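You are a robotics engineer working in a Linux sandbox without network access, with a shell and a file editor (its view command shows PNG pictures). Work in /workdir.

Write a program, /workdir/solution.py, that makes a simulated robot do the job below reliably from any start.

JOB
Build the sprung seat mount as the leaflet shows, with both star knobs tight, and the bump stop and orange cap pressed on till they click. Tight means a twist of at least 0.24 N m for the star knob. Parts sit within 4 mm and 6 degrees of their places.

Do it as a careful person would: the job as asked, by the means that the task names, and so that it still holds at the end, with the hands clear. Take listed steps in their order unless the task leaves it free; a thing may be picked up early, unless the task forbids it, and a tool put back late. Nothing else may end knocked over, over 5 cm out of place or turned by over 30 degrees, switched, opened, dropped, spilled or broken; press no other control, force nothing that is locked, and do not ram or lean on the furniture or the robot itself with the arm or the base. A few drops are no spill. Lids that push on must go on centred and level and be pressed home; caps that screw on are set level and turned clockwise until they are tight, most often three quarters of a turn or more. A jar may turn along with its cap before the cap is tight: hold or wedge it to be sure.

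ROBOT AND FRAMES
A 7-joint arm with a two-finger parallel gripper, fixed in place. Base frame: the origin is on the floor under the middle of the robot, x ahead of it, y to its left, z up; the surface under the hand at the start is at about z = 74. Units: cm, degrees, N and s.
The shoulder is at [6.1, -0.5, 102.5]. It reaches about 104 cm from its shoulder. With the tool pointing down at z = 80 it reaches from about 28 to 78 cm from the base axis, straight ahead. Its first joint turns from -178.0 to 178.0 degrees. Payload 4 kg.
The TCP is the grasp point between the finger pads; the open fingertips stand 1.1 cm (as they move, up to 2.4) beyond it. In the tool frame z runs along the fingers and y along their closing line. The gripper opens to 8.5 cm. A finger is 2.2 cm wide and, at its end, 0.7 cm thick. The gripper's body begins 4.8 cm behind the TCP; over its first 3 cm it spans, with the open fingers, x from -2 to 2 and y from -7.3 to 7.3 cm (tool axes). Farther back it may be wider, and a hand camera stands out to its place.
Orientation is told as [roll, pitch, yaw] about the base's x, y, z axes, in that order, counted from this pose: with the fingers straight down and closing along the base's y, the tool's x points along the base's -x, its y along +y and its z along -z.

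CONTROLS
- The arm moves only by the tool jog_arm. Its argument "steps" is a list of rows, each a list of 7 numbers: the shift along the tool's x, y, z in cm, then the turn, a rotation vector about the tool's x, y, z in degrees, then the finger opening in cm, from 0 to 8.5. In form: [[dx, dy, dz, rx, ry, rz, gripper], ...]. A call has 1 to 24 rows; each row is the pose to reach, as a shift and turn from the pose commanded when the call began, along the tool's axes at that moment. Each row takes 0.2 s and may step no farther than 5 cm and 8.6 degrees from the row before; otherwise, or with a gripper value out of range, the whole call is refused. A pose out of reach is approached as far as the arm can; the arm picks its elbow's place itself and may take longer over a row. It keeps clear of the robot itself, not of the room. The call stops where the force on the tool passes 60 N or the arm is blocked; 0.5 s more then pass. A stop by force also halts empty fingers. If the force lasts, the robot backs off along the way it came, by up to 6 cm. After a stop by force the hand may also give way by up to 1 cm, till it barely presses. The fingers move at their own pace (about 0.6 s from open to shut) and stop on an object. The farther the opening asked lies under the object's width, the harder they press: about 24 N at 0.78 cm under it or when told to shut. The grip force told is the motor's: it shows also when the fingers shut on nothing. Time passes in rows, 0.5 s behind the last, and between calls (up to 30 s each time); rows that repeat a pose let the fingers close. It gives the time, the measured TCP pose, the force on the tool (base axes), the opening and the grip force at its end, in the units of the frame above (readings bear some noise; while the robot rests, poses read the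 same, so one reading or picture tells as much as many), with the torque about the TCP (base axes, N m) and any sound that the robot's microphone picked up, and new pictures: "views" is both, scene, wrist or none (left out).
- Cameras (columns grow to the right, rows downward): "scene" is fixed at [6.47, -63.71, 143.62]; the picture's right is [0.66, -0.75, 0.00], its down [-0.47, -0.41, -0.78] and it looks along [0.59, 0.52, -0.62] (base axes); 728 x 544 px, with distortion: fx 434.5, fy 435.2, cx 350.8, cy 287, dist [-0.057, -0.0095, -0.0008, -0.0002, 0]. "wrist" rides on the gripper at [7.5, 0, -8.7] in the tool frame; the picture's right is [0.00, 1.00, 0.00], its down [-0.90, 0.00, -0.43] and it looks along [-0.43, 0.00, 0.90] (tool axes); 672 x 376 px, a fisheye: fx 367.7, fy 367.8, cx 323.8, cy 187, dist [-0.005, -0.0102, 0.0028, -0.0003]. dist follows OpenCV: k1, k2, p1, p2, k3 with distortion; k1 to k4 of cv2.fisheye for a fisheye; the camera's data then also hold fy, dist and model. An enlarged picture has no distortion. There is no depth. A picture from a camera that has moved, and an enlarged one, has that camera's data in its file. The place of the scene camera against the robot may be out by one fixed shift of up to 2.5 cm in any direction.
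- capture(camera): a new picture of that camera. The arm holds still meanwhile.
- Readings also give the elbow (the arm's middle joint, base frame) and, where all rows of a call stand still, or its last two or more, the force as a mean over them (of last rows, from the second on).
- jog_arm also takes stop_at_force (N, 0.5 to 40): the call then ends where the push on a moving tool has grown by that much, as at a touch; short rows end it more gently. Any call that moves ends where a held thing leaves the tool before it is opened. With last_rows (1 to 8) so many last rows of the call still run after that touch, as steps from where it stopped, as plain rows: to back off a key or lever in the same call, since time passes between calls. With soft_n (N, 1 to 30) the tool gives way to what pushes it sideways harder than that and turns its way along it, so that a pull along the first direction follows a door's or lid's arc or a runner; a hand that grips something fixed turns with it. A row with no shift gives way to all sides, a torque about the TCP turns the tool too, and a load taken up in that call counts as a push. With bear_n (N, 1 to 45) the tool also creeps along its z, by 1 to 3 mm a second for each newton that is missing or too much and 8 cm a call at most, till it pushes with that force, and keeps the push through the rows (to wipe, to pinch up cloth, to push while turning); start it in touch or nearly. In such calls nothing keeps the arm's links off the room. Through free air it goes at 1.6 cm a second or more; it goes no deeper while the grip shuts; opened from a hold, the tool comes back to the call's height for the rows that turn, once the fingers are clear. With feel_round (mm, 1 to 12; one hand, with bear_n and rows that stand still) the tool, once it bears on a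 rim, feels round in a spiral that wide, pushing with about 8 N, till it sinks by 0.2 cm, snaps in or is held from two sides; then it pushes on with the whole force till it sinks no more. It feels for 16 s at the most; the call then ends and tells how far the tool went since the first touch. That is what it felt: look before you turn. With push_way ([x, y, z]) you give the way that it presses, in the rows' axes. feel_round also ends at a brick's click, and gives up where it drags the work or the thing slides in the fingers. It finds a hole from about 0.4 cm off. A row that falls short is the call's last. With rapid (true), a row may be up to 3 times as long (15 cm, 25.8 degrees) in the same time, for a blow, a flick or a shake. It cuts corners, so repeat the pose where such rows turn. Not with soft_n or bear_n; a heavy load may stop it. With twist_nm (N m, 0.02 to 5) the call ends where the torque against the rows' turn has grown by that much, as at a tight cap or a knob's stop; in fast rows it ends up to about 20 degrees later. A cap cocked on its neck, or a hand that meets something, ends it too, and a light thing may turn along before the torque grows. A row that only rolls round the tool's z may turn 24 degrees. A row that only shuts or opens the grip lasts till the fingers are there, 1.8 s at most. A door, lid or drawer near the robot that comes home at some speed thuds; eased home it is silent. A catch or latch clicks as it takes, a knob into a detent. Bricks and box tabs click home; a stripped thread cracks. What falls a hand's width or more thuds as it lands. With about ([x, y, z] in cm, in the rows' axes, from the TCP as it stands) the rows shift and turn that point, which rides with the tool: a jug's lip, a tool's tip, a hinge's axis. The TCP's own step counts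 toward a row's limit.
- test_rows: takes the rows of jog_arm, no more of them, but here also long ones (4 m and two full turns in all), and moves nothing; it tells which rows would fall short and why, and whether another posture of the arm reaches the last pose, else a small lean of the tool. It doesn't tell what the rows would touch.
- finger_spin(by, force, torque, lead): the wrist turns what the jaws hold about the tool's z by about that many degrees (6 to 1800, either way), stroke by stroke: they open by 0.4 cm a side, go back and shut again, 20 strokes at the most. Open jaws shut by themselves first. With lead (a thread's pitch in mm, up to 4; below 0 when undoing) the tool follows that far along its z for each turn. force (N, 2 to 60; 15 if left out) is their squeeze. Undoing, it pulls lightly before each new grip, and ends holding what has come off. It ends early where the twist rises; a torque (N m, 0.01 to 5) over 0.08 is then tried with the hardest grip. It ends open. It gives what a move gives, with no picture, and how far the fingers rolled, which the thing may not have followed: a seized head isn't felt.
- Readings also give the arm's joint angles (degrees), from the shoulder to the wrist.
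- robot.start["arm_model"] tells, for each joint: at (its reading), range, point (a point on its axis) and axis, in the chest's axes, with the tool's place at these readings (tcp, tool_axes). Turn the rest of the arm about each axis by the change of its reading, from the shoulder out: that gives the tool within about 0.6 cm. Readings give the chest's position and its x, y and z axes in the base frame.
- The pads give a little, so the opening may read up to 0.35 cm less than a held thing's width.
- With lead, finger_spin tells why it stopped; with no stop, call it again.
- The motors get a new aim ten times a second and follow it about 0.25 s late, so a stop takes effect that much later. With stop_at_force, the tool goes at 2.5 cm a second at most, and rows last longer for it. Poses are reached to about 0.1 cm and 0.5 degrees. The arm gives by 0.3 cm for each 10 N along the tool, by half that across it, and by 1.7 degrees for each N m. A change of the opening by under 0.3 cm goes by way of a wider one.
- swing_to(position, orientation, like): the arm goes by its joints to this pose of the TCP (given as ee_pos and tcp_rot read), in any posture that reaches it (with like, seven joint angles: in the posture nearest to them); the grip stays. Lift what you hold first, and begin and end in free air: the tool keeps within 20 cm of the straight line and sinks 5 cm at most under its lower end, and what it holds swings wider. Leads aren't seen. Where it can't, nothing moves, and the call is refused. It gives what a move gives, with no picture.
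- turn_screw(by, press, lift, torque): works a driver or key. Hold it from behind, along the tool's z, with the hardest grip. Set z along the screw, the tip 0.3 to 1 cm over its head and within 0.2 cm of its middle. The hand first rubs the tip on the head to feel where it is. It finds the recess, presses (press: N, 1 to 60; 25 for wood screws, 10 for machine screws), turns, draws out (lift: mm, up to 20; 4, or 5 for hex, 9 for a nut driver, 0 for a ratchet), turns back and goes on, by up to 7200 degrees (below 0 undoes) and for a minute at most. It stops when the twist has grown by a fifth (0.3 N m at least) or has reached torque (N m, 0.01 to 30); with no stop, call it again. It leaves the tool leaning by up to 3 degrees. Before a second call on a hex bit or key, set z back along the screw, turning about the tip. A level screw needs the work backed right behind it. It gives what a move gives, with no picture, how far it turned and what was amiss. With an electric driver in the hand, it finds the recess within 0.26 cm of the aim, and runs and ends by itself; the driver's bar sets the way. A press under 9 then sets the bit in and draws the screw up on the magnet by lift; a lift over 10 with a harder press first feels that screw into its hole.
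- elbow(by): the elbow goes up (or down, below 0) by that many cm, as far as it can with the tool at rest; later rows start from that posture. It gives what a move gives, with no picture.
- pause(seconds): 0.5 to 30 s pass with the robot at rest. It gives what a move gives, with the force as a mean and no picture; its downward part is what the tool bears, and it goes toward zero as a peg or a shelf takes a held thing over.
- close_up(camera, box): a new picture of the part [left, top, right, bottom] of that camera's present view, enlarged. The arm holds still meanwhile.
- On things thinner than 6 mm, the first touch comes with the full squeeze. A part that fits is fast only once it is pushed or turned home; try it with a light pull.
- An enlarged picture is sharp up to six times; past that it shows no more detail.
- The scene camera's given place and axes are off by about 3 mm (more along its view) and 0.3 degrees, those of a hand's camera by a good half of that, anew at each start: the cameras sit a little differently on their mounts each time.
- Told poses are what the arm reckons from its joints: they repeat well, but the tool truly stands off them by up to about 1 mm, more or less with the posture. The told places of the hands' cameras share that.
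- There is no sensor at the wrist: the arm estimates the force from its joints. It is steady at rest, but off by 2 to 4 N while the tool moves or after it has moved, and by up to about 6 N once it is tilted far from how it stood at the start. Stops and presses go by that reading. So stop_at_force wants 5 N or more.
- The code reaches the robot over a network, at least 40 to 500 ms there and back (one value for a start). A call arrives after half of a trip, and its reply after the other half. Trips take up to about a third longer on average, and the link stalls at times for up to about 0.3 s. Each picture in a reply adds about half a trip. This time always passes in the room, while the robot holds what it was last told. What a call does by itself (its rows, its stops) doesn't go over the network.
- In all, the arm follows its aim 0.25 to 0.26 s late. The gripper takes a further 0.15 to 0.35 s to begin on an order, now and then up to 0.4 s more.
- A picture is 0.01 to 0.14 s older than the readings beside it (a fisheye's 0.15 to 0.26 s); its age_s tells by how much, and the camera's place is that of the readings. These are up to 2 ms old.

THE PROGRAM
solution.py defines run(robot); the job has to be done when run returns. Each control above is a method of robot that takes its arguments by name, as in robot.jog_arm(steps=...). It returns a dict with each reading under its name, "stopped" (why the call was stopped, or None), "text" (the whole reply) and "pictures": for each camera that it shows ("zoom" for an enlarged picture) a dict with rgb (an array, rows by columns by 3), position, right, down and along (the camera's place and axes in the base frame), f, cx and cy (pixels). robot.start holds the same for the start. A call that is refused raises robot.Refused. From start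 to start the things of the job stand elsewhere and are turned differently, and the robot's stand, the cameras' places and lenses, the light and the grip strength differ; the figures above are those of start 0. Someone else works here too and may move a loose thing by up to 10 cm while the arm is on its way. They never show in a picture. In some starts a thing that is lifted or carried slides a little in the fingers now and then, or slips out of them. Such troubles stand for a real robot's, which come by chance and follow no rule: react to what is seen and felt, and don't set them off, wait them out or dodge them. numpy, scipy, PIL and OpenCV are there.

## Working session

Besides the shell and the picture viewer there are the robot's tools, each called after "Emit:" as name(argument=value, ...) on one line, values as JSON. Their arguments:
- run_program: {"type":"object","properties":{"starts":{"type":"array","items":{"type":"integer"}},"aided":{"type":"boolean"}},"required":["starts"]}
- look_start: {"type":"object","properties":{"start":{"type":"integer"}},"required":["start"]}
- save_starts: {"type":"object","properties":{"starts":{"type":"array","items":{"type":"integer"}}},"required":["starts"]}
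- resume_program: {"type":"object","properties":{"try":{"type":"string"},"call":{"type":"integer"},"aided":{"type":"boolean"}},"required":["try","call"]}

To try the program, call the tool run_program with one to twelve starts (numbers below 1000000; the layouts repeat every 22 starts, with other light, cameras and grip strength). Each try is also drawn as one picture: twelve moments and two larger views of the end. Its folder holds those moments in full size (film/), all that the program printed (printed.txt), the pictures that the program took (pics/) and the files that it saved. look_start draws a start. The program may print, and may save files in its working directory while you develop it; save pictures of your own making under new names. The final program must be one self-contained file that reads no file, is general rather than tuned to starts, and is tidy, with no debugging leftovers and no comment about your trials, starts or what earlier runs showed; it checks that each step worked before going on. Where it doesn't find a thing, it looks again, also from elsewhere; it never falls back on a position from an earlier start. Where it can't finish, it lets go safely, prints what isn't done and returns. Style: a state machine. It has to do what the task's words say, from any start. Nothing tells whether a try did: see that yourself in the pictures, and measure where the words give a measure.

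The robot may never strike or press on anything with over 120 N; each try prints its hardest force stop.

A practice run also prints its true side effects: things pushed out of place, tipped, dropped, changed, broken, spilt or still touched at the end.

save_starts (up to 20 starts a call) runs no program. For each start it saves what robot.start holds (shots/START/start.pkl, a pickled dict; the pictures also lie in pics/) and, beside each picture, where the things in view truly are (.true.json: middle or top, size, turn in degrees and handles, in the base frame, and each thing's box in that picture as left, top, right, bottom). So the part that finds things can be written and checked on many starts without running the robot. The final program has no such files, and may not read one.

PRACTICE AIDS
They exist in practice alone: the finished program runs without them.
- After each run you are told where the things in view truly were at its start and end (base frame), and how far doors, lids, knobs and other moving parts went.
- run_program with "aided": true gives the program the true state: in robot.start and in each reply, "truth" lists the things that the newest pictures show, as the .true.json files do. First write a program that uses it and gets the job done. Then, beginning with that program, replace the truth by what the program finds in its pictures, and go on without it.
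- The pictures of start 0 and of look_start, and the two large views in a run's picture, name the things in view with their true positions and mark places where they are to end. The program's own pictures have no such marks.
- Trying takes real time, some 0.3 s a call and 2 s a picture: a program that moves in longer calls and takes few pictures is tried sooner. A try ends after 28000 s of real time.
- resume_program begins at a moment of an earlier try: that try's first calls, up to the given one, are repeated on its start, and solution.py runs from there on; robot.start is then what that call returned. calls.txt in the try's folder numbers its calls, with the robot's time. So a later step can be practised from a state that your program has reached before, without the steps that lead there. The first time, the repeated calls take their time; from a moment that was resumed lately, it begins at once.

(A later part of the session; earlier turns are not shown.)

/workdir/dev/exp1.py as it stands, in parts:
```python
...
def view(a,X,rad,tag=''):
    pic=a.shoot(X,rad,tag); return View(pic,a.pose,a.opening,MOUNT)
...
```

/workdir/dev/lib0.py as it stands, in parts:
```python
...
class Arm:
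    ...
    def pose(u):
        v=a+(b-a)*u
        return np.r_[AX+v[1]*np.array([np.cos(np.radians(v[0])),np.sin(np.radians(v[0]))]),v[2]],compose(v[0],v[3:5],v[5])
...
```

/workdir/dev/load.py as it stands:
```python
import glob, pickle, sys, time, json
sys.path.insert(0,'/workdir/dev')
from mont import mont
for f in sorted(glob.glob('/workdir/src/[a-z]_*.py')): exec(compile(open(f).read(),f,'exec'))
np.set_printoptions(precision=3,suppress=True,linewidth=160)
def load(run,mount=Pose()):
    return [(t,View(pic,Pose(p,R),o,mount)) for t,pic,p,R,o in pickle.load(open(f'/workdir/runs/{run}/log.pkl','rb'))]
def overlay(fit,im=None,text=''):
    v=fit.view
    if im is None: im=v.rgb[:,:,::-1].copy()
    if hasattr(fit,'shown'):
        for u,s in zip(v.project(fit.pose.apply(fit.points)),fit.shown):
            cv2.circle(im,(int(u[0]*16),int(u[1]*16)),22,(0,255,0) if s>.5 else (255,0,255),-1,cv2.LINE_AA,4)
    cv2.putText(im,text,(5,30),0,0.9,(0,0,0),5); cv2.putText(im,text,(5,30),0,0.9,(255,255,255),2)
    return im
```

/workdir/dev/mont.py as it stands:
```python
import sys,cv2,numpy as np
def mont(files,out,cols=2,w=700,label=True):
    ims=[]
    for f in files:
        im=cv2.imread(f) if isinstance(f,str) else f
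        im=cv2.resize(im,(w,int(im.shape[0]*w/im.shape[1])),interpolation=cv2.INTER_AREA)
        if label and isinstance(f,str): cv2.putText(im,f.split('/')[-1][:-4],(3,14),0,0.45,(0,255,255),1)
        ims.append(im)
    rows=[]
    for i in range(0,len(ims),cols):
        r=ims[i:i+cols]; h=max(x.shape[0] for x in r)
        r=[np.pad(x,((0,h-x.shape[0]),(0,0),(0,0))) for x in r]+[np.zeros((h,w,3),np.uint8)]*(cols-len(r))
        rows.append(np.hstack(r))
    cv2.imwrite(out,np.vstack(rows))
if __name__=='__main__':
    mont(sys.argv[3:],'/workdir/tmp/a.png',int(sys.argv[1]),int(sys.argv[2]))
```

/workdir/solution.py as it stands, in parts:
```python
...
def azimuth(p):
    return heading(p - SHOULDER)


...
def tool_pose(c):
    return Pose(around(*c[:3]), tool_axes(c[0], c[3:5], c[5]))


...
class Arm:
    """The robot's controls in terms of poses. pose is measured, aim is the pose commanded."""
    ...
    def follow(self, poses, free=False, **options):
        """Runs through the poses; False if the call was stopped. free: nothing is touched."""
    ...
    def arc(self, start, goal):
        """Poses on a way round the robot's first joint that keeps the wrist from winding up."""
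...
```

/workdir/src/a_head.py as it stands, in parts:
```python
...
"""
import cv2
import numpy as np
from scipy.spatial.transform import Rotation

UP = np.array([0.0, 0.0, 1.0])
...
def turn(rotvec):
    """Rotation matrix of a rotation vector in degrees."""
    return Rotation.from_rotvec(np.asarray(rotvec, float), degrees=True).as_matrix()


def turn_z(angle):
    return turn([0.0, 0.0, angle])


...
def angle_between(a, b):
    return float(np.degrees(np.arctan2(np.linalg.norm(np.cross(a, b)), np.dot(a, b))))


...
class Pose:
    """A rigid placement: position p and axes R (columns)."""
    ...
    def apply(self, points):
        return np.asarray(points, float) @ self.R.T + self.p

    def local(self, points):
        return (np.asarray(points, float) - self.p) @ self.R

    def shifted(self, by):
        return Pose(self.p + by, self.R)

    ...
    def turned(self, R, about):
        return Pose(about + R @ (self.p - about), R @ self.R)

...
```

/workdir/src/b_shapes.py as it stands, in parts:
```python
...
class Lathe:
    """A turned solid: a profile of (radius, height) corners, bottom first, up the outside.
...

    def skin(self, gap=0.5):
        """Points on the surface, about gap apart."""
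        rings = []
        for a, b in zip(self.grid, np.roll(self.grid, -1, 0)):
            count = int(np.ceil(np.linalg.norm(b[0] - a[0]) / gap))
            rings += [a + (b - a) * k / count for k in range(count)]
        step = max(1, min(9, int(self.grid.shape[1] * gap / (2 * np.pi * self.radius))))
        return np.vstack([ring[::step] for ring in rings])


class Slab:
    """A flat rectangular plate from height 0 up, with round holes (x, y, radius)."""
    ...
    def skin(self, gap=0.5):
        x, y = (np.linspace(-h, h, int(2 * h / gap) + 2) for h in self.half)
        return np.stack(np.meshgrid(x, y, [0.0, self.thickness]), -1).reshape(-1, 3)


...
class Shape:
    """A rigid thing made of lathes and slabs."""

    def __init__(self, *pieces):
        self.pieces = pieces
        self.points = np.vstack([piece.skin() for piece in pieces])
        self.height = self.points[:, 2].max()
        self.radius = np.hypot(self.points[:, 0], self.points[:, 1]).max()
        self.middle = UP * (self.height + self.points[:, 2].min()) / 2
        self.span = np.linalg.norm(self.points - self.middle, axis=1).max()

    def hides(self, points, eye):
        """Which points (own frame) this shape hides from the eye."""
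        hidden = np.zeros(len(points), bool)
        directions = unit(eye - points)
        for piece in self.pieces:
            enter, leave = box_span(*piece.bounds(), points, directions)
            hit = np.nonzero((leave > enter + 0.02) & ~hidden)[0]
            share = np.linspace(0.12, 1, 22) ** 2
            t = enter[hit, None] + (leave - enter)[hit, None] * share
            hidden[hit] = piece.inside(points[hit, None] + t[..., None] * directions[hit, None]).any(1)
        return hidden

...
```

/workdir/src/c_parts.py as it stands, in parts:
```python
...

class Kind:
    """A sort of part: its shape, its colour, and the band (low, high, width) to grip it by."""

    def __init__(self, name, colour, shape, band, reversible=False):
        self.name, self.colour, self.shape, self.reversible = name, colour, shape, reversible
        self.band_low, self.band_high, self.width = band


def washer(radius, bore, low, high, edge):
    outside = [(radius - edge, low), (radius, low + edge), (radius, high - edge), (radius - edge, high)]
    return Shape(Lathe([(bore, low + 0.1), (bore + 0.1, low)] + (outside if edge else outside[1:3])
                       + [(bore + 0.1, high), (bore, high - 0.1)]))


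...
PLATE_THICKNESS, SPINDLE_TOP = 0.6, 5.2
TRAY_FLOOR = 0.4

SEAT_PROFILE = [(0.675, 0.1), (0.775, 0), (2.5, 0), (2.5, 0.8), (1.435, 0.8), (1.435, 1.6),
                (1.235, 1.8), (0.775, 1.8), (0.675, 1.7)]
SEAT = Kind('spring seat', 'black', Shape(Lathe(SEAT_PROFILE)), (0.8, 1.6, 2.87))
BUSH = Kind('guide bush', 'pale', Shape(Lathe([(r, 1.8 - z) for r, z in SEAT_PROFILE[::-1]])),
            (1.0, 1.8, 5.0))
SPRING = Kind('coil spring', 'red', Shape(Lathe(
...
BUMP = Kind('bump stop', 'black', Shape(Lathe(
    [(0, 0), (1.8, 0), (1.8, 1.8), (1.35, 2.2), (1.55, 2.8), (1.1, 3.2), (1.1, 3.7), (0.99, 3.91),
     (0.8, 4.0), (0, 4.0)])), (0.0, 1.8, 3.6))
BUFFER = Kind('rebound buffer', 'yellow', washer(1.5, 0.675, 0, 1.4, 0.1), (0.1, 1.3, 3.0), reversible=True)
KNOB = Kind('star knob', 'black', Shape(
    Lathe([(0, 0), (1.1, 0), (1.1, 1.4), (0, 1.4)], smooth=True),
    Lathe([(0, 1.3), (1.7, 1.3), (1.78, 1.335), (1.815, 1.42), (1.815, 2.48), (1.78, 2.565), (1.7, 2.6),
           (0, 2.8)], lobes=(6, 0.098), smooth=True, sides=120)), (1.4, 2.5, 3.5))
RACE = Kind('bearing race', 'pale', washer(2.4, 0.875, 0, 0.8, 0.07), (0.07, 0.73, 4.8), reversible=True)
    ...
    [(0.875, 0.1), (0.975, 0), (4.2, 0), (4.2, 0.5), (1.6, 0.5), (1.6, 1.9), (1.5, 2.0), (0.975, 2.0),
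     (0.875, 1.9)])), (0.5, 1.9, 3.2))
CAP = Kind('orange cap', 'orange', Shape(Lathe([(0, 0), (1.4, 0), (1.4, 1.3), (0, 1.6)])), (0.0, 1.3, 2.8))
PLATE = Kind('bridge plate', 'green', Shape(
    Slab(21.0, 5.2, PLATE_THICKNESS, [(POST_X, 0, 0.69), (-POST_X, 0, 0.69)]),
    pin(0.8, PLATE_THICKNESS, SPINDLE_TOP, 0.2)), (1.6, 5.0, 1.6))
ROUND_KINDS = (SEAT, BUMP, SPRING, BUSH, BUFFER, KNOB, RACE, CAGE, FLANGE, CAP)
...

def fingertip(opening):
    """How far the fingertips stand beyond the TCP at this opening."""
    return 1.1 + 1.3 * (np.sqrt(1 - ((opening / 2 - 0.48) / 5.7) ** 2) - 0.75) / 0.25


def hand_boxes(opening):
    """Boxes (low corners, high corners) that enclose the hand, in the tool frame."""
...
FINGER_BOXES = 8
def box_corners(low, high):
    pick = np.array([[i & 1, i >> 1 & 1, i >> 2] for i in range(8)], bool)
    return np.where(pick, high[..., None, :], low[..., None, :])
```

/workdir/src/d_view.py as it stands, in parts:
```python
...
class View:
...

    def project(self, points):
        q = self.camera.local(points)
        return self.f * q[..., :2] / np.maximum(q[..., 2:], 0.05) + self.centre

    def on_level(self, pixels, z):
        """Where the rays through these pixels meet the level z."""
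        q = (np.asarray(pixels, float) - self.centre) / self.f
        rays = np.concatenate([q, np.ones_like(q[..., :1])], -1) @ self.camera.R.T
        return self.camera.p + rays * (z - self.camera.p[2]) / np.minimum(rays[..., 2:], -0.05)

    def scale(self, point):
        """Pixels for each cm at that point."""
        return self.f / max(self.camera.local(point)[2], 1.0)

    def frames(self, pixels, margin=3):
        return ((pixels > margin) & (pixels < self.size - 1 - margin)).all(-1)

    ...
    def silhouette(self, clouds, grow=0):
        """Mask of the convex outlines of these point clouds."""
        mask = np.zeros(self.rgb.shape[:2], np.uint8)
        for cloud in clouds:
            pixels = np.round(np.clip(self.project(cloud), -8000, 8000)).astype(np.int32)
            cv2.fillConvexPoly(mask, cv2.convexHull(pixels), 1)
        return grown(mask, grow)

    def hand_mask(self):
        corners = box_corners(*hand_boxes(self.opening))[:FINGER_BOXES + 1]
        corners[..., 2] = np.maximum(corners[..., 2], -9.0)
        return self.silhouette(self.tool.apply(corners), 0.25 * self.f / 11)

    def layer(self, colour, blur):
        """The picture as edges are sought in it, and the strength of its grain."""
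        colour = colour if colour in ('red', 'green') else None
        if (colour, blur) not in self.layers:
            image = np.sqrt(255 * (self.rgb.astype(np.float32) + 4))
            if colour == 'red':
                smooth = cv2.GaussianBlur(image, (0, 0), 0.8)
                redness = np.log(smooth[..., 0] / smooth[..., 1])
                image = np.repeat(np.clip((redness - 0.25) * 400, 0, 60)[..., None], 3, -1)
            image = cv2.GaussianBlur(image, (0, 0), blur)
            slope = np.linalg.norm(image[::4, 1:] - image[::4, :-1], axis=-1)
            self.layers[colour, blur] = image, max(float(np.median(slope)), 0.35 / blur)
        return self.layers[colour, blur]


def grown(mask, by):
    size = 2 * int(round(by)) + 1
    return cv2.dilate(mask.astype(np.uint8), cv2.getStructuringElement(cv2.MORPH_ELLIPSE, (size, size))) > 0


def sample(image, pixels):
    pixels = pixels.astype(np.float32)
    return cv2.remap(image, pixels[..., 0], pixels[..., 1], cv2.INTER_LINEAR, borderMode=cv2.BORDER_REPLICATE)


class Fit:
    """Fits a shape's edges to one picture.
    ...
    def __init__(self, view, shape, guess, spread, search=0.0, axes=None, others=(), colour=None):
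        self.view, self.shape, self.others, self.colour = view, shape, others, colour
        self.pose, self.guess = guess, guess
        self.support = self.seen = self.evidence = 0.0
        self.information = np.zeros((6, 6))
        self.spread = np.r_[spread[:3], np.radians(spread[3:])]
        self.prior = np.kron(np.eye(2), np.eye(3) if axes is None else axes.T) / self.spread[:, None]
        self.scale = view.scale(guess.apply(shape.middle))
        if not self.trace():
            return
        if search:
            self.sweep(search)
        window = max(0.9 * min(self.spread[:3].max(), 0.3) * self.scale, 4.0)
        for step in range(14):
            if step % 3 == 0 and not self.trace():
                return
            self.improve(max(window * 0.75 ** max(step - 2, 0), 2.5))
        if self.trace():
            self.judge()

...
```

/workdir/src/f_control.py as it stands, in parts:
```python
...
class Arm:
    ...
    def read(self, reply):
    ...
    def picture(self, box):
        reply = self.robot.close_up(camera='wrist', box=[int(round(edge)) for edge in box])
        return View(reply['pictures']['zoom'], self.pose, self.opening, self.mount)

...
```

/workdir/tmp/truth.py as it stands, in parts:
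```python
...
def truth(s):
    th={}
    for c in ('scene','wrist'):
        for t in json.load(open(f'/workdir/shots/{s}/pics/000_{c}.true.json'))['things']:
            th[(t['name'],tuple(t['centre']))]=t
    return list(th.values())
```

View /workdir/tmp/a.png

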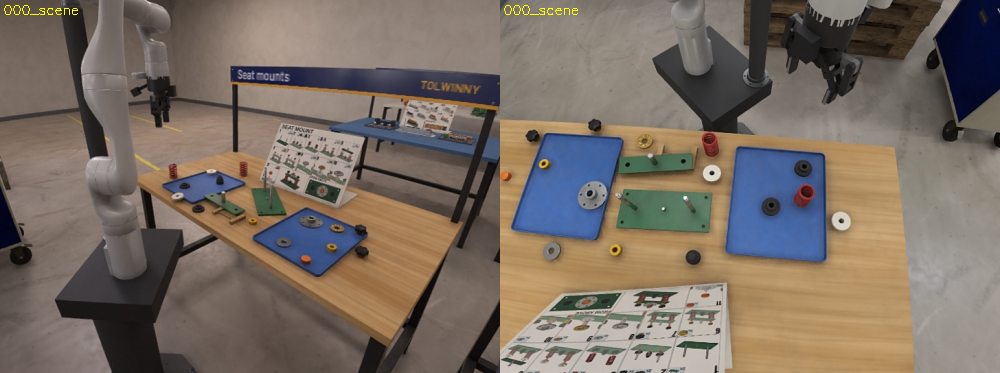

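```bash
cd /workdir && cat > dev/exp10.py <<'EOF'
def run(robot):
    a=Arm(robot)
    a.follow(a.arc(a.aim,tool_pose([70,50,106,0,0,0])),free=True); print(a.joints)
    for r,z in ((36,92),(36,104),(50,92),(50,104),(70,92),(49,111)):
        lean=-24 if z>110 else 0
        g=tool_pose([72,r,z,0,lean,0]); a.follow(a.arc(a.aim,g),free=True)
        for b in range(78,115,6):
            g=tool_pose([b,r,z,0,lean,0]); ok=a.follow(a.arc(a.aim,g),free=True)
            if not ok or np.linalg.norm(a.pose.p-g.p)>.5: break
        print(r,z,'got',round(azimuth(a.pose.p)),np.round(a.joints).astype(int).tolist(),a.reply['elbow'])
        g=tool_pose([72,r,z,0,lean,0]); a.follow(a.arc(a.aim,g),free=True)
EOF
cat src/*.py dev/base_exp.py dev/exp10.py > solution.py
```

```text
(no output)
```

Emit:
run_program(starts=[10])

```text
start 10: the program ran to its end; ended at 85 s after 51 calls; force stops 0; side effects: none; picture: runs/019_start10/film.png
truly, at the start (base frame, cm): mount base middle [47.2, 45.2, 80.1], turned 96.0 degrees; spring seat middle [19.5, 36.3, 74.9], turned 151.0 degrees; coil spring middle [1.0, 70.4, 77.5], turned 93.0 degrees; guide bush middle [9.2, 45.2, 75.1], turned -27.0 degrees; rebound buffer middle [65.5, 10.8, 75.1], turned 114.0 degrees; spring seat middle [9.3, 58.1, 75.3], turned -19.0 degrees; coil spring middle [36.3, 75.0, 77.5], turned -86.0 degrees; guide bush middle [19.8, 75.2, 75.3], turned -63.0 degrees; rebound buffer middle [41.0, 26.8, 74.7], turned 13.0 degrees; bridge plate middle [29.2, 39.5, 78.0], turned 132.0 degrees; bearing race middle [50.8, 13.8, 74.8], turned -1.0 degrees; ball cage middle [70.3, 22.9, 74.8], turned -119.0 degrees; seat flange middle [62.2, 27.6, 75.4], turned -45.0 degrees; star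 knob middle [77.6, 20.5, 75.8], turned -50.0 degrees; star knob middle [73.8, 8.3, 75.4], turned 152.0 degrees; bump stop middle [25.4, 62.9, 76.4], turned 116.0 degrees
truly, at the end (base frame, cm): mount base middle [47.2, 45.2, 80.1], turned 96.0 degrees; spring seat middle [19.5, 36.3, 74.9], turned 151.0 degrees; coil spring middle [1.0, 70.4, 77.5], turned 93.0 degrees; guide bush middle [9.2, 45.2, 75.1], turned -27.0 degrees; rebound buffer middle [65.5, 10.8, 75.1], turned 114.0 degrees; spring seat middle [9.3, 58.1, 75.3], turned -19.0 degrees; coil spring middle [36.3, 75.0, 77.5], turned -86.0 degrees; guide bush middle [19.8, 75.2, 75.3], turned -63.0 degrees; rebound buffer middle [41.0, 26.8, 74.7], turned 13.0 degrees; bridge plate middle [29.2, 39.5, 78.0], turned 132.0 degrees; bearing race middle [50.8, 13.8, 74.8], turned -1.0 degrees; ball cage middle [70.3, 22.9, 74.8], turned -119.0 degrees; seat flange middle [62.2, 27.6, 75.4], turned -45.0 degrees; star knob middle [77.6, 20.5, 75.8], turned -50.0 degrees; star knob middle [73.8, 8.3, 75.4], turned 152.0 degrees; bump stop middle [25.4, 62.9, 76.4], turned 116.0 degrees
[81.7 27.  20.3 69.8 -9.1 85.   7.3]
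STOP stopped in row 1: the arm was blocked (arm near the robot's body); the commanded pose is now the measured one
36 92 got 84 [88, 16, 6, 113, -2, 51, 2] [6.88, 11.59, 142.89]
36 104 got 114 [65, 17, -62, 98, 15, 75, -16] [11.7, 10.21, 142.9]
50 92 got 114 [87, 41, -48, 85, 32, 68, -26] [8.31, 27.3, 134.52]
50 104 got 114 [87, 35, -50, 72, 26, 85, -20] [8.0, 23.51, 137.31]
70 92 got 114 [111, 70, -34, 13, 32, 100, -4] [-7.5, 37.01, 117.41]
49 111 got 114 [64, 16, -65, 90, 22, 60, -18] [11.58, 9.59, 143.1]
```

```bash
cd /workdir && cat > tmp/v3.py <<'EOF'
exec(open('/workdir/dev/load.py').read())
for r in sorted(glob.glob('runs/01[78]_*/truth.pkl')):
    T=pickle.load(open(r,'rb'))
    print(r[5:-10],len(T),[(t['name'][:10],t['centre'],t['size'],t['yaw']) for t in T if t['name'] not in ('mount base','spring seat','coil spring','guide bush','rebound buffer','bridge plate','bearing race','ball cage','seat flange','star knob','bump stop','pivot cap')])
def ortho(V,z=74,res=8):
    xs=np.arange(-15,115,1/res); ys=np.arange(-75,95,1/res)
    X,Y=np.meshgrid(xs,ys,indexing='ij'); P=np.stack([X,Y,0*X+z],-1)
    out=np.zeros(X.shape+(3,),np.uint8); best=np.full(X.shape,1e9)
    for v in V:
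        px=v.project(P); ok=v.frames(px)&(sample(v.hand_mask().astype(np.float32),px)<.1)
        d=np.where(ok,np.linalg.norm(P-v.camera.p,axis=-1),1e9); m=d<best
        out[m]=sample(v.rgb,px)[m]; best[m]=d[m]
    return out[::-1,::-1,::-1].copy()
mont([ortho([v for t,v in load(r)][:6]) for r in ('018_start5','018_start7','018_start17','018_start12')],'tmp/a.png',2,700)
EOF
python tmp/v3.py
```

```text
017_start1 16 []
018_start12 16 []
018_start17 16 []
018_start19 16 []
018_start2 16 []
018_start3 16 []
018_start5 16 []
018_start7 16 []
```

View /workdir/tmp/a.png

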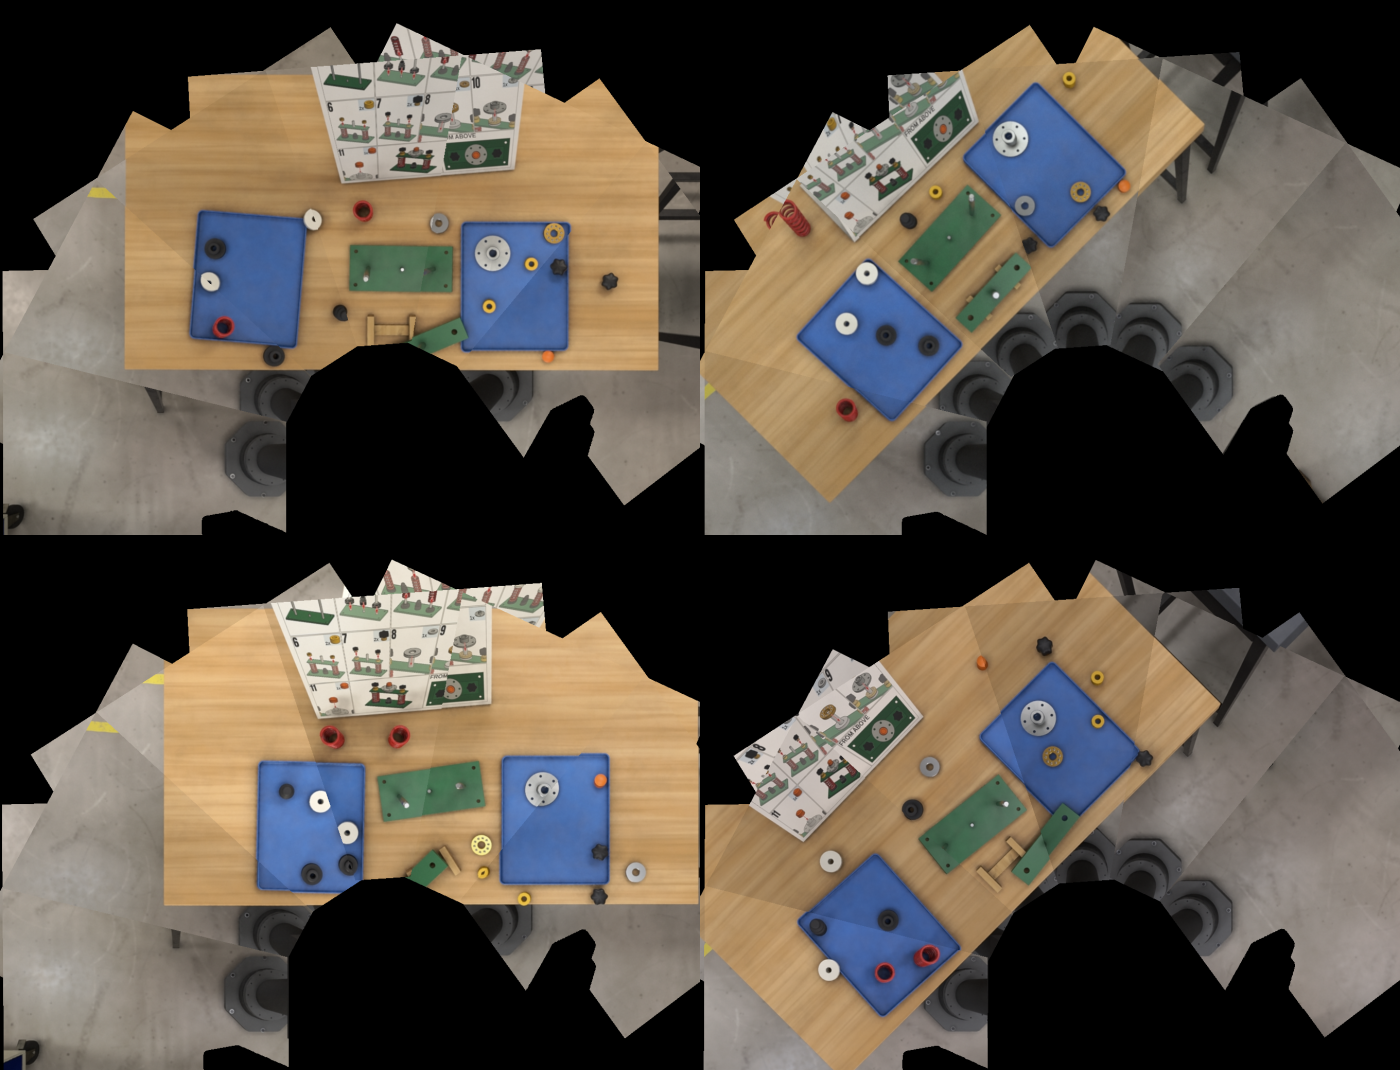

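```bash
cd /workdir && cat > tmp/v4.py <<'EOF'
exec(open('/workdir/dev/load.py').read())
from scipy.optimize import least_squares
def chroma(v):
    im=cv2.GaussianBlur(v.rgb.astype(np.float32),(0,0),.7)+3
    return np.log(im[...,0]/im[...,1]),np.log(im[...,2]/im[...,1])
for run,guesses in (('018_start17',[(46,-39.5,0),(44,19.5,0)]),('018_start5',[(45,-30,0),(47,35,-4)])):
  V=[v for t,v in load(run)]
  for g in guesses:
    obs=[]
    for v in V:
        a,b=chroma(v); blue=(b-a>0.1)&(b>0.1); wood=(b<-.2)&(a>0.05)&(a<.6)
        blue=cv2.morphologyEx(blue.astype(np.uint8),cv2.MORPH_OPEN,np.ones((3,3)))>0
        im=v.rgb.astype(np.float32); d=cv2.GaussianBlur(im[...,2]-im[...,0],(0,0),.7)
        edge=(d>0)&grown(d<=0,1)&grown(blue,2)&grown(wood,3)&~v.hand_mask()
        px=np.argwhere(edge)[:,::-1].astype(float)
        if len(px)==0: continue
        q=Pose([g[0],g[1],75],turn_z(g[2])).local(v.on_level(px,75.3))
        k=(np.abs(np.maximum(np.abs(q[:,0])-15.4,np.abs(q[:,1])-12.8))<1.5)&((np.abs(q[:,0])<13)|(np.abs(q[:,1])<10.5))
        if k.sum()>20: obs.append((v,px[k]))
    def res(x):
        out=[]
        for v,px in obs:
            P=Pose([x[0],x[1],74],turn_z(x[2])); e=P.local(v.camera.p)
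            d=[]
            for z,sh in ((x[5],0),(x[7],x[6])):
                q=P.local(v.on_level(px,74+z)); d.append(np.maximum(np.abs(q[:,0])-x[3]/2+sh,np.abs(q[:,1])-x[4]/2+sh))
            out.append(np.minimum(*d)+.5/v.scale(P.p))
        return np.r_[np.concatenate(out),x[7]*20]
    r=least_squares(res,[*g,30.8,25.6,1.3,0.3,0],loss='soft_l1',f_scale=.05); print(run,r.x,np.median(np.abs(r.fun)))
V=[v for t,v in load('018_start5')]
W=[v for t,v in load('011_start0')]
mont([V[2].rgb[:,:,::-1],V[3].rgb[:,:,::-1],load('008_start0')[0][1].rgb[380:672,250:542,::-1]],'tmp/a.png',3,500)
EOF
python tmp/v4.py
```

```text
018_start17 [ 45.623 -39.763  -0.026  31.09   26.117   1.315   0.148   0.566] 0.05506426870777181
018_start17 [44.062 19.462 -1.208 31.309 26.281  1.135  0.878 -0.819] 0.045383299878998404
018_start5 [ 45.362 -30.042  -0.21   31.103  26.286   1.06    0.494   0.   ] 0.029920697211432038
018_start5 [47.105 34.714 -4.716 31.215 26.135  1.103  0.167  0.409] 0.03157425123722609
```

View /workdir/tmp/a.png

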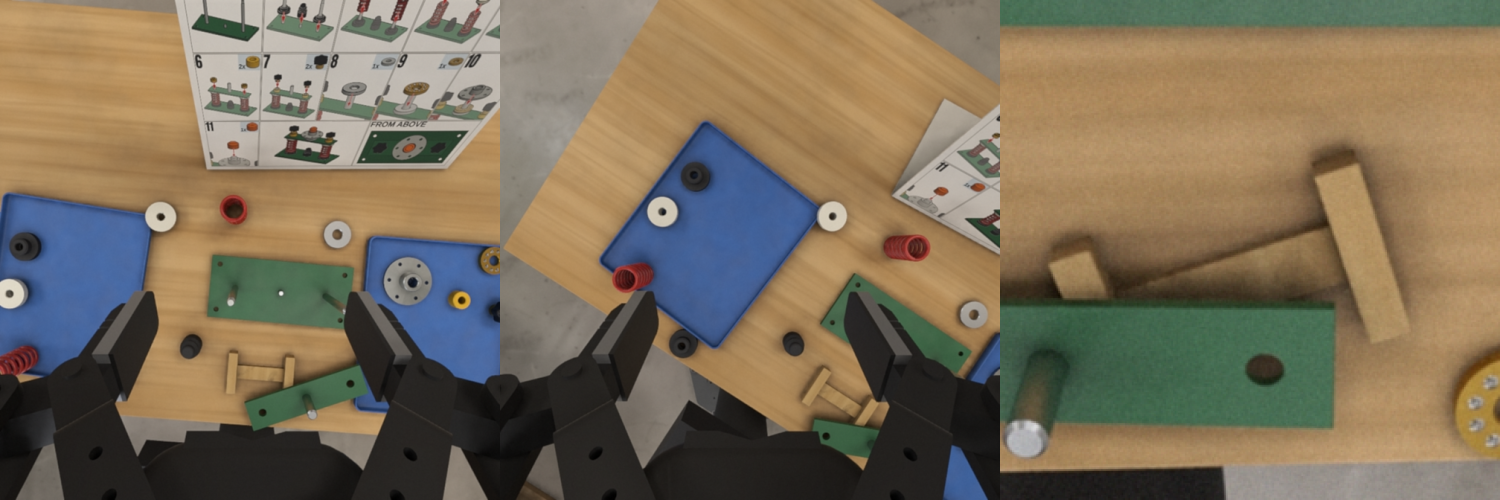

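```bash
cd /workdir && cat >> dev/load.py <<'EOF'
NAMES={k.name:k for k in ROUND_KINDS+(PLATE,)}; NAMES['pivot cap']=CAP
def truth_of(run):
    import os
    f=f'/workdir/runs/{run}/truth.pkl'
    if os.path.exists(f): return pickle.load(open(f,'rb'))
    sys.path.insert(0,'/workdir/tmp'); from truth import truth
    return truth(int(run.split('start')[1]))
RUNS=['017_start1']+[f'018_start{s}' for s in (2,3,5,7,12,17,19)]+[f'007_start{s}' for s in (4,8,15)]
EOF
cat > tmp/v5.py <<'EOF'
exec(open('/workdir/dev/load.py').read())
np.set_printoptions(precision=2)
S={}
for run in RUNS:
    T=truth_of(run); refs=[]
    for t,v in load(run):
        if t not in ('','survey'): continue
        im=np.log(cv2.GaussianBlur(v.rgb.astype(np.float32),(0,0),1)+4)
        c=np.stack([im[...,0]-im[...,1],im[...,2]-im[...,1],im[...,1]],-1)
        hand=v.hand_mask()
        wood=(c[...,0]>.12)&(c[...,0]<.55)&(c[...,1]<-.27)&(c[...,1]>-.8)&~hand
        if wood.mean()<.03: continue
        ref=np.median(c[wood],0); refs.append(ref); c-=ref
        S.setdefault('wood',[]).append(c[wood][::200])
        blue=(c[...,1]>.65)&(c[...,0]<-.4)&~hand; S.setdefault('tray',[]).append(c[blue][::100])
        for th in T:
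            if th['name']=='mount base': shape=Shape(Slab(25,11,.8)); nm='base'
            elif th['name'] in NAMES and th['name']!='bridge plate': shape=NAMES[th['name']].shape; nm=th['name']
            else: continue
            P=Pose([*th['centre'][:2],th['foot_top_z'][0]],turn_z(th['yaw']))
            m=~grown(~v.silhouette([P.apply(shape.points)]),3)
            if m.sum()<30 or (m&hand).any() or not v.frames(v.project(P.p),20): continue
            S.setdefault(nm,[]).append(np.median(c[m],0)[None])
    print(run,np.min(refs,0),np.max(refs,0))
for k,x in S.items():
    x=np.vstack(x); print(f'{k:15s}',len(x),*[np.percentile(x[:,i],[.5,10,50,90,99.5]) for i in range(3)])
EOF
python tmp/v5.py
```

```text
017_start1 [ 0.21 -0.4   4.92] [ 0.23 -0.36  5.08]
018_start2 [ 0.21 -0.43  4.81] [ 0.25 -0.41  5.01]
018_start3 [ 0.2  -0.39  4.78] [ 0.22 -0.38  4.96]
018_start5 [ 0.23 -0.4   4.93] [ 0.24 -0.39  5.03]
018_start7 [ 0.19 -0.37  4.84] [ 0.21 -0.35  5.07]
018_start12 [ 0.21 -0.35  4.83] [ 0.22 -0.32  5.04]
018_start17 [ 0.21 -0.38  4.94] [ 0.22 -0.35  5.17]
018_start19 [ 0.23 -0.4   4.7 ] [ 0.25 -0.39  4.93]
007_start4 [ 0.21 -0.35  4.96] [ 0.23 -0.3   5.17]
007_start8 [ 0.29 -0.44  4.83] [ 0.31 -0.42  4.96]
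007_start15 [ 0.26 -0.37  4.76] [ 0.28 -0.36  4.91]
wood            65491 [-0.06 -0.02 -0.    0.02  0.06] [-0.11 -0.04 -0.    0.03  0.09] [-1.03 -0.19  0.    0.09  0.19]
tray            29202 [-0.71 -0.61 -0.56 -0.5  -0.41] [0.71 0.77 0.81 0.85 0.94] [-1.35 -0.59 -0.34 -0.23 -0.13]
coil spring     57 [0.56 0.64 0.72 0.76 0.8 ] [0.17 0.21 0.26 0.39 0.59] [-1.45 -1.37 -1.14 -1.05 -0.98]
guide bush      53 [-0.21 -0.2  -0.19 -0.19 -0.18] [0.29 0.3  0.31 0.31 0.32] [0.26 0.33 0.36 0.41 0.44]
spring seat     45 [-0.21 -0.21 -0.2  -0.19 -0.17] [0.37 0.37 0.39 0.4  0.41] [-1.18 -1.13 -1.09 -1.04 -1.  ]
bump stop       34 [-0.22 -0.2  -0.2  -0.18 -0.17] [0.35 0.36 0.38 0.41 0.44] [-1.31 -1.24 -1.14 -1.04 -0.99]
base            37 [-0.71 -0.67 -0.6  -0.55 -0.5 ] [0.04 0.06 0.09 0.13 0.16] [-0.37 -0.35 -0.25 -0.16 -0.08]
bearing race    31 [-0.24 -0.23 -0.21 -0.2  -0.19] [0.33 0.34 0.36 0.39 0.4 ] [-0.32 -0.2   0.07  0.5   0.61]
ball cage       26 [-0.37 -0.03 -0.02 -0.    0.01] [-0.3  -0.27 -0.12 -0.05  0.03] [-0.49 -0.42 -0.1   0.06  0.27]
seat flange     26 [-0.23 -0.23 -0.22 -0.21 -0.2 ] [0.32 0.33 0.35 0.36 0.37] [-0.3  -0.22  0.03  0.2   0.35]
star knob       54 [-0.22 -0.21 -0.19 -0.18 -0.15] [0.33 0.35 0.37 0.39 0.41] [-1.35 -1.25 -1.09 -0.99 -0.9 ]
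rebound buffer  50 [-0.01 -0.    0.01  0.02  0.06] [-0.78 -0.7  -0.62 -0.51 -0.43] [-0.36 -0.2   0.06  0.12  0.17]
```

```bash
cd /workdir && python - <<'EOF'
s=open('src/d_view.py').read()
s=s.replace('''    def project(self, points):
        q = self.camera.local(points)''','''    def shrunk(self, factor):
        small = copy.copy(self)
        small.size = np.round(self.size * min(factor, 1.0)).astype(int)
        small.rgb = cv2.resize(self.rgb, tuple(small.size), interpolation=cv2.INTER_AREA)
        factor = small.size[0] / self.size[0]
        small.f, small.centre, small.layers = self.f * factor, (self.centre + 0.5) * factor - 0.5, {}
        return small

    def project(self, points):
        q = self.camera.local(points)''')
s=s.replace('''        mask = np.zeros(self.rgb.shape[:2], np.uint8)
        for cloud in clouds:
            pixels = np.round(np.clip(self.project(cloud), -8000, 8000)).astype(np.int32)
            cv2.fillConvexPoly(mask, cv2.convexHull(pixels), 1)
        return grown(mask, grow)
''','''        mask = np.zeros(self.rgb.shape[:2], np.uint8)
        for cloud in clouds:
            cloud = cloud[self.camera.local(cloud)[:, 2] > 0.5]
            if len(cloud) > 2:
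                pixels = np.round(np.clip(self.project(cloud), -8000, 8000)).astype(np.int32)
                cv2.fillConvexPoly(mask, cv2.convexHull(pixels), 1)
        return grown(mask, grow)
''')
s=s.replace('''        corners = box_corners(*hand_boxes(self.opening))[:FINGER_BOXES + 1]
        corners[..., 2] = np.maximum(corners[..., 2], -9.0)
        return self.silhouette(self.tool.apply(corners), 0.25 * self.f / 11)
''','''        corners = box_corners(*hand_boxes(self.opening))[:FINGER_BOXES]
        return self.silhouette(self.tool.apply(corners), 0.02 * self.f)
''')
s=s.replace('''        colour = colour if colour in ('red', 'green') else None
        if (colour, blur) not in self.layers:
            image = np.sqrt(255 * (self.rgb.astype(np.float32) + 4))
            if colour == 'red':
                smooth = cv2.GaussianBlur(image, (0, 0), 0.8)
                redness = np.log(smooth[..., 0] / smooth[..., 1])
                image = np.repeat(np.clip((redness - 0.25) * 400, 0, 60)[..., None], 3, -1)
''','''        colour = colour if colour in ('red', 'green outline') else None
        if (colour, blur) not in self.layers:
            image = np.sqrt(255 * (self.rgb.astype(np.float32) + 4))
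            if colour:
                smooth = cv2.GaussianBlur(image, (0, 0), 0.8)
                redness = np.log(smooth[..., 0] / smooth[..., 1])
                if colour == 'red':
                    tint = redness - 0.25
                else:
                    tint = np.minimum(-redness, np.log(smooth[..., 1] / smooth[..., 2]))
                image = np.repeat(np.clip(tint * 400, 0, 60)[..., None], 3, -1)
''')
s=s.replace('''        window = max(0.9 * min(self.spread[:3].max(), 0.3) * self.scale, 4.0)
''','''        reach = 1.5 if colour == 'green outline' else 0.3
        window = max(0.9 * min(self.spread[:3].max(), reach) * self.scale, 4.0)
''')
s=s.replace('''def sample(image, pixels):''','''def eroded(mask, by):
    return ~grown(~mask, by)


def sample(image, pixels):''')
open('src/d_view.py','w').write(s)
s=open('src/a_head.py').read()
s=s.replace('import cv2\nimport numpy as np\n','import copy\n\nimport cv2\nimport numpy as np\nfrom scipy import ndimage\nfrom scipy.spatial import ConvexHull\n')
open('src/a_head.py','w').write(s)
s=open('src/b_shapes.py').read()
s=s.replace('''    def __init__(self, *pieces):
        self.pieces = pieces
        self.points = np.vstack([piece.skin() for piece in pieces])
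''','''    def __init__(self, *pieces, gap=0.5):
        self.pieces = pieces
        self.points = np.vstack([piece.skin(gap) for piece in pieces])
        self.hulls = [skin[ConvexHull(skin).vertices] for skin in (piece.skin(0.4) for piece in pieces)]
''')
s=s.replace('''    def hides(self, points, eye):''','''    def outlines(self, pose):
        """The corners of each piece's convex hull, for the shape at this pose."""
        return [pose.apply(hull) for hull in self.hulls]

    def hides(self, points, eye):''')
s=s.replace("def skin(self, gap=0.5):","def skin(self, gap):")
open('src/b_shapes.py','w').write(s)
s=open('src/c_parts.py').read()
a=s.index('class Kind'); b=s.index('def washer')
s=s[:a]+'''class Kind:
    """A sort of part: its shape, its colour, and the band (low, high, width) to grip it by.

    tilts: how far its axis may stand from upright where it lies, in degrees.
    """

    def __init__(self, name, colour, shape, band, tilts=(0, 90), reversible=False):
        self.name, self.colour, self.shape = name, colour, shape
        self.band_low, self.band_high, self.width = band
        self.tilts, self.reversible = tilts, reversible


'''+s[b:]
s=s.replace("Shape(Lathe(SEAT_PROFILE)), (0.8, 1.6, 2.87))","Shape(Lathe(SEAT_PROFILE)), (0.8, 1.6, 2.87), (0, 90, 142, 180))")
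s=s.replace("            (1.0, 1.8, 5.0))","            (1.0, 1.8, 5.0), (0, 38, 90, 180))")
s=s.replace("(0.0, 1.8, 3.6))","(0.0, 1.8, 3.6), (0, 90, 105, 180))")
s=s.replace("[(0, 0), (1.8, 0), (1.8, 1.8)","[(0, 1.0), (0.5, 1.0), (0.5, 0), (1.8, 0), (1.8, 1.8)")
s=s.replace("Lathe([(0, 0), (1.1, 0), (1.1, 1.4), (0, 1.4)], smooth=True)","Lathe([(0, 1.0), (0.5, 1.0), (0.5, 0), (1.1, 0), (1.1, 1.4), (0, 1.4)])")
s=s.replace("(1.4, 2.5, 3.5))","(1.4, 2.5, 3.45), (0, 62, 90, 180))")
s=s.replace("(0.5, 1.9, 3.2))","(0.5, 1.9, 3.2), (0, 90, 150, 180))")
s=s.replace("CAP = Kind('orange cap', 'orange', Shape(Lathe([(0, 0), (1.4, 0), (1.4, 1.3), (0, 1.6)])), (0.0, 1.3, 2.8))","CAP = Kind('orange cap', 'orange', Shape(Lathe([(0, 1.0), (0.8, 1.0), (0.8, 0), (1.4, 0), (1.4, 1.3), (0, 1.6)])),\n           (0.0, 1.3, 2.8), (0, 90, 180))")
s=s.replace("TRAY_FLOOR = 0.4\n","TRAY_SIZE, TRAY_FLOOR, RIM_HEIGHT, RIM_WIDTH = (31.2, 26.2), 0.4, 1.4, 0.6\nLEAFLET_SIZE, LEAFLET_LEAN, LEAFLET_FOOT = (42.0, 30.0), 20.0, 13.0\nTABLE = 74.0\n")
s=s.replace('''

def fingertip(opening):''','''TRAY = Shape(Slab(*TRAY_SIZE, 1.15), gap=2.0)
LEAFLET = Shape(Slab(*LEAFLET_SIZE, 0.3), gap=1.0)


def fingertip(opening):''')
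open('src/c_parts.py','w').write(s)
EOF
cat > src/g_see.py <<'EOF'


# ----------------------------------------------------------------------------- finding things

def log_colours(rgb):
    """Red against green, blue against green, and brightness, as logarithms."""
    image = np.log(cv2.GaussianBlur(rgb.astype(np.float32), (0, 0), 0.7) + 4)
    return np.stack([image[..., 0] - image[..., 1], image[..., 2] - image[..., 1], image[..., 1]], -1)


def wood_colour(views):
    """The table top's colour in this light; all other colours are judged against it."""
    colours = np.vstack([log_colours(view.rgb)[::4, ::4].reshape(-1, 3) for view in views])
    red, blue = colours[:, 0], colours[:, 1]
    woody = (red > 0.08) & (red < 0.5) & (blue > -0.7) & (red - blue > 0.4)
    return np.median(colours[woody], 0) if woody.any() else None


class Scan:
    """One picture, shrunk to about 10 pixels a cm and sorted into masks by colour."""

    def __init__(self, view, wood):
        self.full = view
        self.view = view.shrunk(10 / view.scale(view.on_level(view.size / 2, TABLE)))
        red, blue, light = np.moveaxis(log_colours(self.view.rgb) - wood, -1, 0)
        self.seen = ~self.view.hand_mask()
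        masks = {'wood': (np.abs(red) < 0.1) & (np.abs(blue) < 0.14),
                 'blue': (red < -0.3) & (blue > 0.6),
                 'green': (red < -0.36) & (blue < 0.35),
                 'red': (red > 0.25) & (blue > -0.08),
                 'orange': (red > 0.18) & (blue < -0.14),
                 'yellow': (red > -0.2) & (red < 0.16) & (blue < -0.15)}
        grounds = np.concatenate([light[masks[name] & self.seen] + darker
                                  for name, darker in (('wood', 0.0), ('blue', 0.34), ('green', 0.25))])
        light = light - (np.median(grounds) if len(grounds) > 100 else 0.0)
        neutral = (red > -0.4) & (red < -0.09) & (blue > 0.18) & (blue < 0.62) & ~masks['green']
        masks.update(black=neutral & (light < -0.62), pale=neutral & (light >= -0.62),
                     table=masks['wood'] & (light > -0.45))
        self.masks = {name: mask & self.seen for name, mask in masks.items()}

    def at(self, mask, points):
        """The mask's values where these points appear; False outside the picture."""
        pixels = self.view.project(points)
        cols, rows = np.moveaxis(np.clip(np.round(pixels), 0, self.view.size - 1).astype(int), -1, 0)
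        return mask[rows, cols] & self.view.frames(pixels, 0)

    def patches(self, colour, allowed):
        """The solid patches of one colour, with their holes filled."""
        mask = self.masks[colour] & allowed
        if colour in ('red', 'yellow'):
            mask = eroded(grown(mask, 3), 3)
        holes, count = ndimage.label(~mask)
        mask |= (np.bincount(holes.ravel(), minlength=count + 1) < 1200)[holes]
        return grown(eroded(mask, 3), 3)


class Overhead:
    """The colours of several scans, as a map of one level seen from above."""
    CELL = 0.5
    CORNER, CELLS = np.array([-25.0, -95.0]), (290, 400)

    def __init__(self, scans, z):
        self.scans, self.z = scans, z
        self.points = self.place(np.moveaxis(np.indices(self.CELLS), 0, -1))
        self.looks = sum(scan.at(scan.seen, self.points).astype(int) for scan in scans)

    def place(self, cells):
        flat = self.CORNER + np.asarray(cells) * self.CELL
        return np.concatenate([flat, np.full_like(flat[..., :1], self.z)], -1)

    def share(self, *colours):
        votes = sum(scan.at(scan.masks[colour], self.points).astype(np.float32)
                    for scan in self.scans for colour in colours)
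        return votes / np.maximum(self.looks, 1).astype(np.float32)

    def covered(self, pose, size):
        return (np.abs(pose.local(self.points)[..., :2]) < np.array(size) / 2).all(-1)

    def rectangle(self, colour, size, taken=False):
        """The pose of the best rectangle of this colour and size, and how well it is filled."""
        inside = np.where(taken, 0, self.share(colour)).astype(np.float32)
        ground = self.share('wood') + (self.share('blue') if colour != 'blue' else 0)
        reach = int(np.hypot(*size) / 2 / self.CELL) + 5
        offsets = (np.moveaxis(np.indices((2 * reach + 1,) * 2), 0, -1) - reach) * self.CELL
        best = (-1.0, None)
        for yaw in np.arange(0, 180, 3.0):
            beyond = (np.abs(offsets @ turn_z(yaw)[:2, :2]) - np.array(size) / 2).max(-1)
            body, border = beyond < 0, (beyond >= 0) & (beyond < 1.5)
            score = (cv2.filter2D(inside - ground, -1, body.astype(np.float32))
                     - cv2.filter2D(inside, -1, border.astype(np.float32))) / body.sum()
            cell = np.unravel_index(score.argmax(), score.shape)
            if score[cell] > best[0]:
                best = score[cell], Pose(self.place(cell) * [1, 1, 0] + UP * TABLE, turn_z(yaw))
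        return best[1], float(best[0])


class Thing:
    """A loose part. With no kind, it is something in the way that was not recognised."""

    def __init__(self, kind, pose, shape=None, score=0.0, scale=0.0):
        self.kind, self.pose, self.score, self.scale = kind, pose, score, scale
        self.shape = shape or kind.shape

    @property
    def middle(self):
        return self.pose.apply(self.shape.middle)

    @property
    def points(self):
        return self.pose.apply(self.shape.points)


def overlap(view, mask, known, outlines):
    """How well a silhouette agrees with a mask where the picture is known: 0 to 1."""
    pixels = view.project(np.vstack(outlines))
    low = np.clip(pixels.min(0).astype(int) - 9, 0, view.size - 1)
    high = np.clip(pixels.max(0).astype(int) + 10, low + 1, view.size)
    crop = np.s_[low[1]:high[1], low[0]:high[0]]
    body = np.zeros(high[::-1] - low[::-1], np.uint8)
    for outline in outlines:
        corners = np.round(np.clip(view.project(outline) - low, -2000, 2000) * 8).astype(np.int32)
        cv2.fillConvexPoly(body, cv2.convexHull(corners), 1, shift=3)
    body = body > 0
    either = (body | (grown(body, 7) & mask[crop])) & known[crop]
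    return float((body & mask[crop] & known[crop]).sum() / max(either.sum(), 0.6 * body.sum(), 1))


def resting_poses(kind, view, pixel, floor):
    """The ways a part of this kind may lie on the floor so that its middle shows at the pixel."""
    spins = (0, 20, 40) if kind is KNOB else (0,)
    for tilt in kind.tilts:
        for yaw in (0,) if tilt % 180 == 0 else range(0, 180 if kind.reversible else 360, 15):
            for spin in spins:
                R = turn_z(yaw) @ turn([0, tilt, 0]) @ turn_z(spin)
                hull = np.vstack(kind.shape.hulls) @ R.T
                height = (hull[:, 2].max() - hull[:, 2].min()) / 2
                middle = view.on_level(pixel, floor + height)
                pose = Pose(middle - (hull.max(0) + hull.min(0)) / 2, R)
                outline = cv2.moments(cv2.convexHull(view.project(hull + pose.p).astype(np.float32)))
                centre = np.array([outline['m10'], outline['m01']]) / max(outline['m00'], 1e-6)
                yield pose.shifted(middle - view.on_level(centre, floor + height))


def recognise(scan, colour, mask, known, seeds, floors, others):
    """The part that best explains the patch round these seed pixels, or None."""
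    guesses = []
    for kind in (kind for kind in ROUND_KINDS if kind.colour == colour):
        for floor in floors:
            for seed in seeds:
                guesses += [(overlap(scan.view, mask, known, kind.shape.outlines(pose)), kind, pose)
                            for pose in resting_poses(kind, scan.view, seed, floor)]
    guesses.sort(key=lambda guess: -guess[0])
    best, tried = None, []
    for match, kind, pose in guesses:
        flat = round(pose.tilt) % 180 == 0
        if match < max(0.4, guesses[0][0] - (0.25 if flat else 0.1)):
            continue
        if any(kind is k and angle_between(pose.axis, p.axis) < 25 and np.linalg.norm(pose.p - p.p) < 0.8
               for k, p in tried) or (not flat and len(tried) > 12):
            continue
        tried.append((kind, pose))
        lean = 5 if flat else 8
        fit = Fit(scan.full, kind.shape, pose, [0.4, 0.4, 0.15, lean, lean, 20], 0.9, others=others, colour=colour)
        if fit.support < 0.8:
            fit = Fit(scan.full, kind.shape, fit.pose, [0.4, 0.4, 0.3, 10, 10, 20], others=others, colour=colour)
        score = (overlap(scan.view, mask, known, kind.shape.outlines(fit.pose)) + 0.6 * fit.support
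                 + 0.002 * fit.evidence + (0.08 if fit.pose.tilt < 15 else 0.0))
        if best is None or score > best.score:
            best = Thing(kind, fit.pose, score=score, scale=fit.scale)
    return best


def fit_plate(view, guess, others):
    """The bridge plate near the guess, however it is propped up."""
    rough = Fit(view, Shape(PLATE.shape.pieces[0]), guess, [1.5, 1.5, 0.8, 1, 8, 8], 1.5, guess.R, others,
                'green outline').pose
    fits = [Fit(view, PLATE.shape, rough.turned(turn(rough.R[:, 0] * roll), rough.p), [0.4, 0.4, 0.4, 6, 3, 2],
                0.5, rough.R, others) for roll in (0, -8, 8, -16, 16, -24, 24)]
    return max(fits, key=lambda fit: fit.evidence)
EOF
cat > tmp/v6.py <<'EOF'
exec(open('/workdir/dev/load.py').read())
COL=dict(wood=(120,170,210),blue=(255,100,0),green=(0,160,0),red=(0,0,255),orange=(0,130,255),yellow=(0,255,255),black=(0,0,0),pale=(255,255,255))
V=[v for t,v in load(sys.argv[1])]
wood=wood_colour(V[:6]); ims=[]
for v in V[1:4]+V[6:9]:
    s=Scan(v,wood); im=np.full(s.view.rgb.shape,(200,0,200),np.uint8)
    for k,c in COL.items(): im[s.masks[k]]=c
    im[~s.seen]=s.view.rgb[~s.seen]//2+60
    ims.append(im)
mont(ims,'tmp/a.png',3,460)
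EOF
python tmp/v6.py 018_start17
```

```text
(no output)
```

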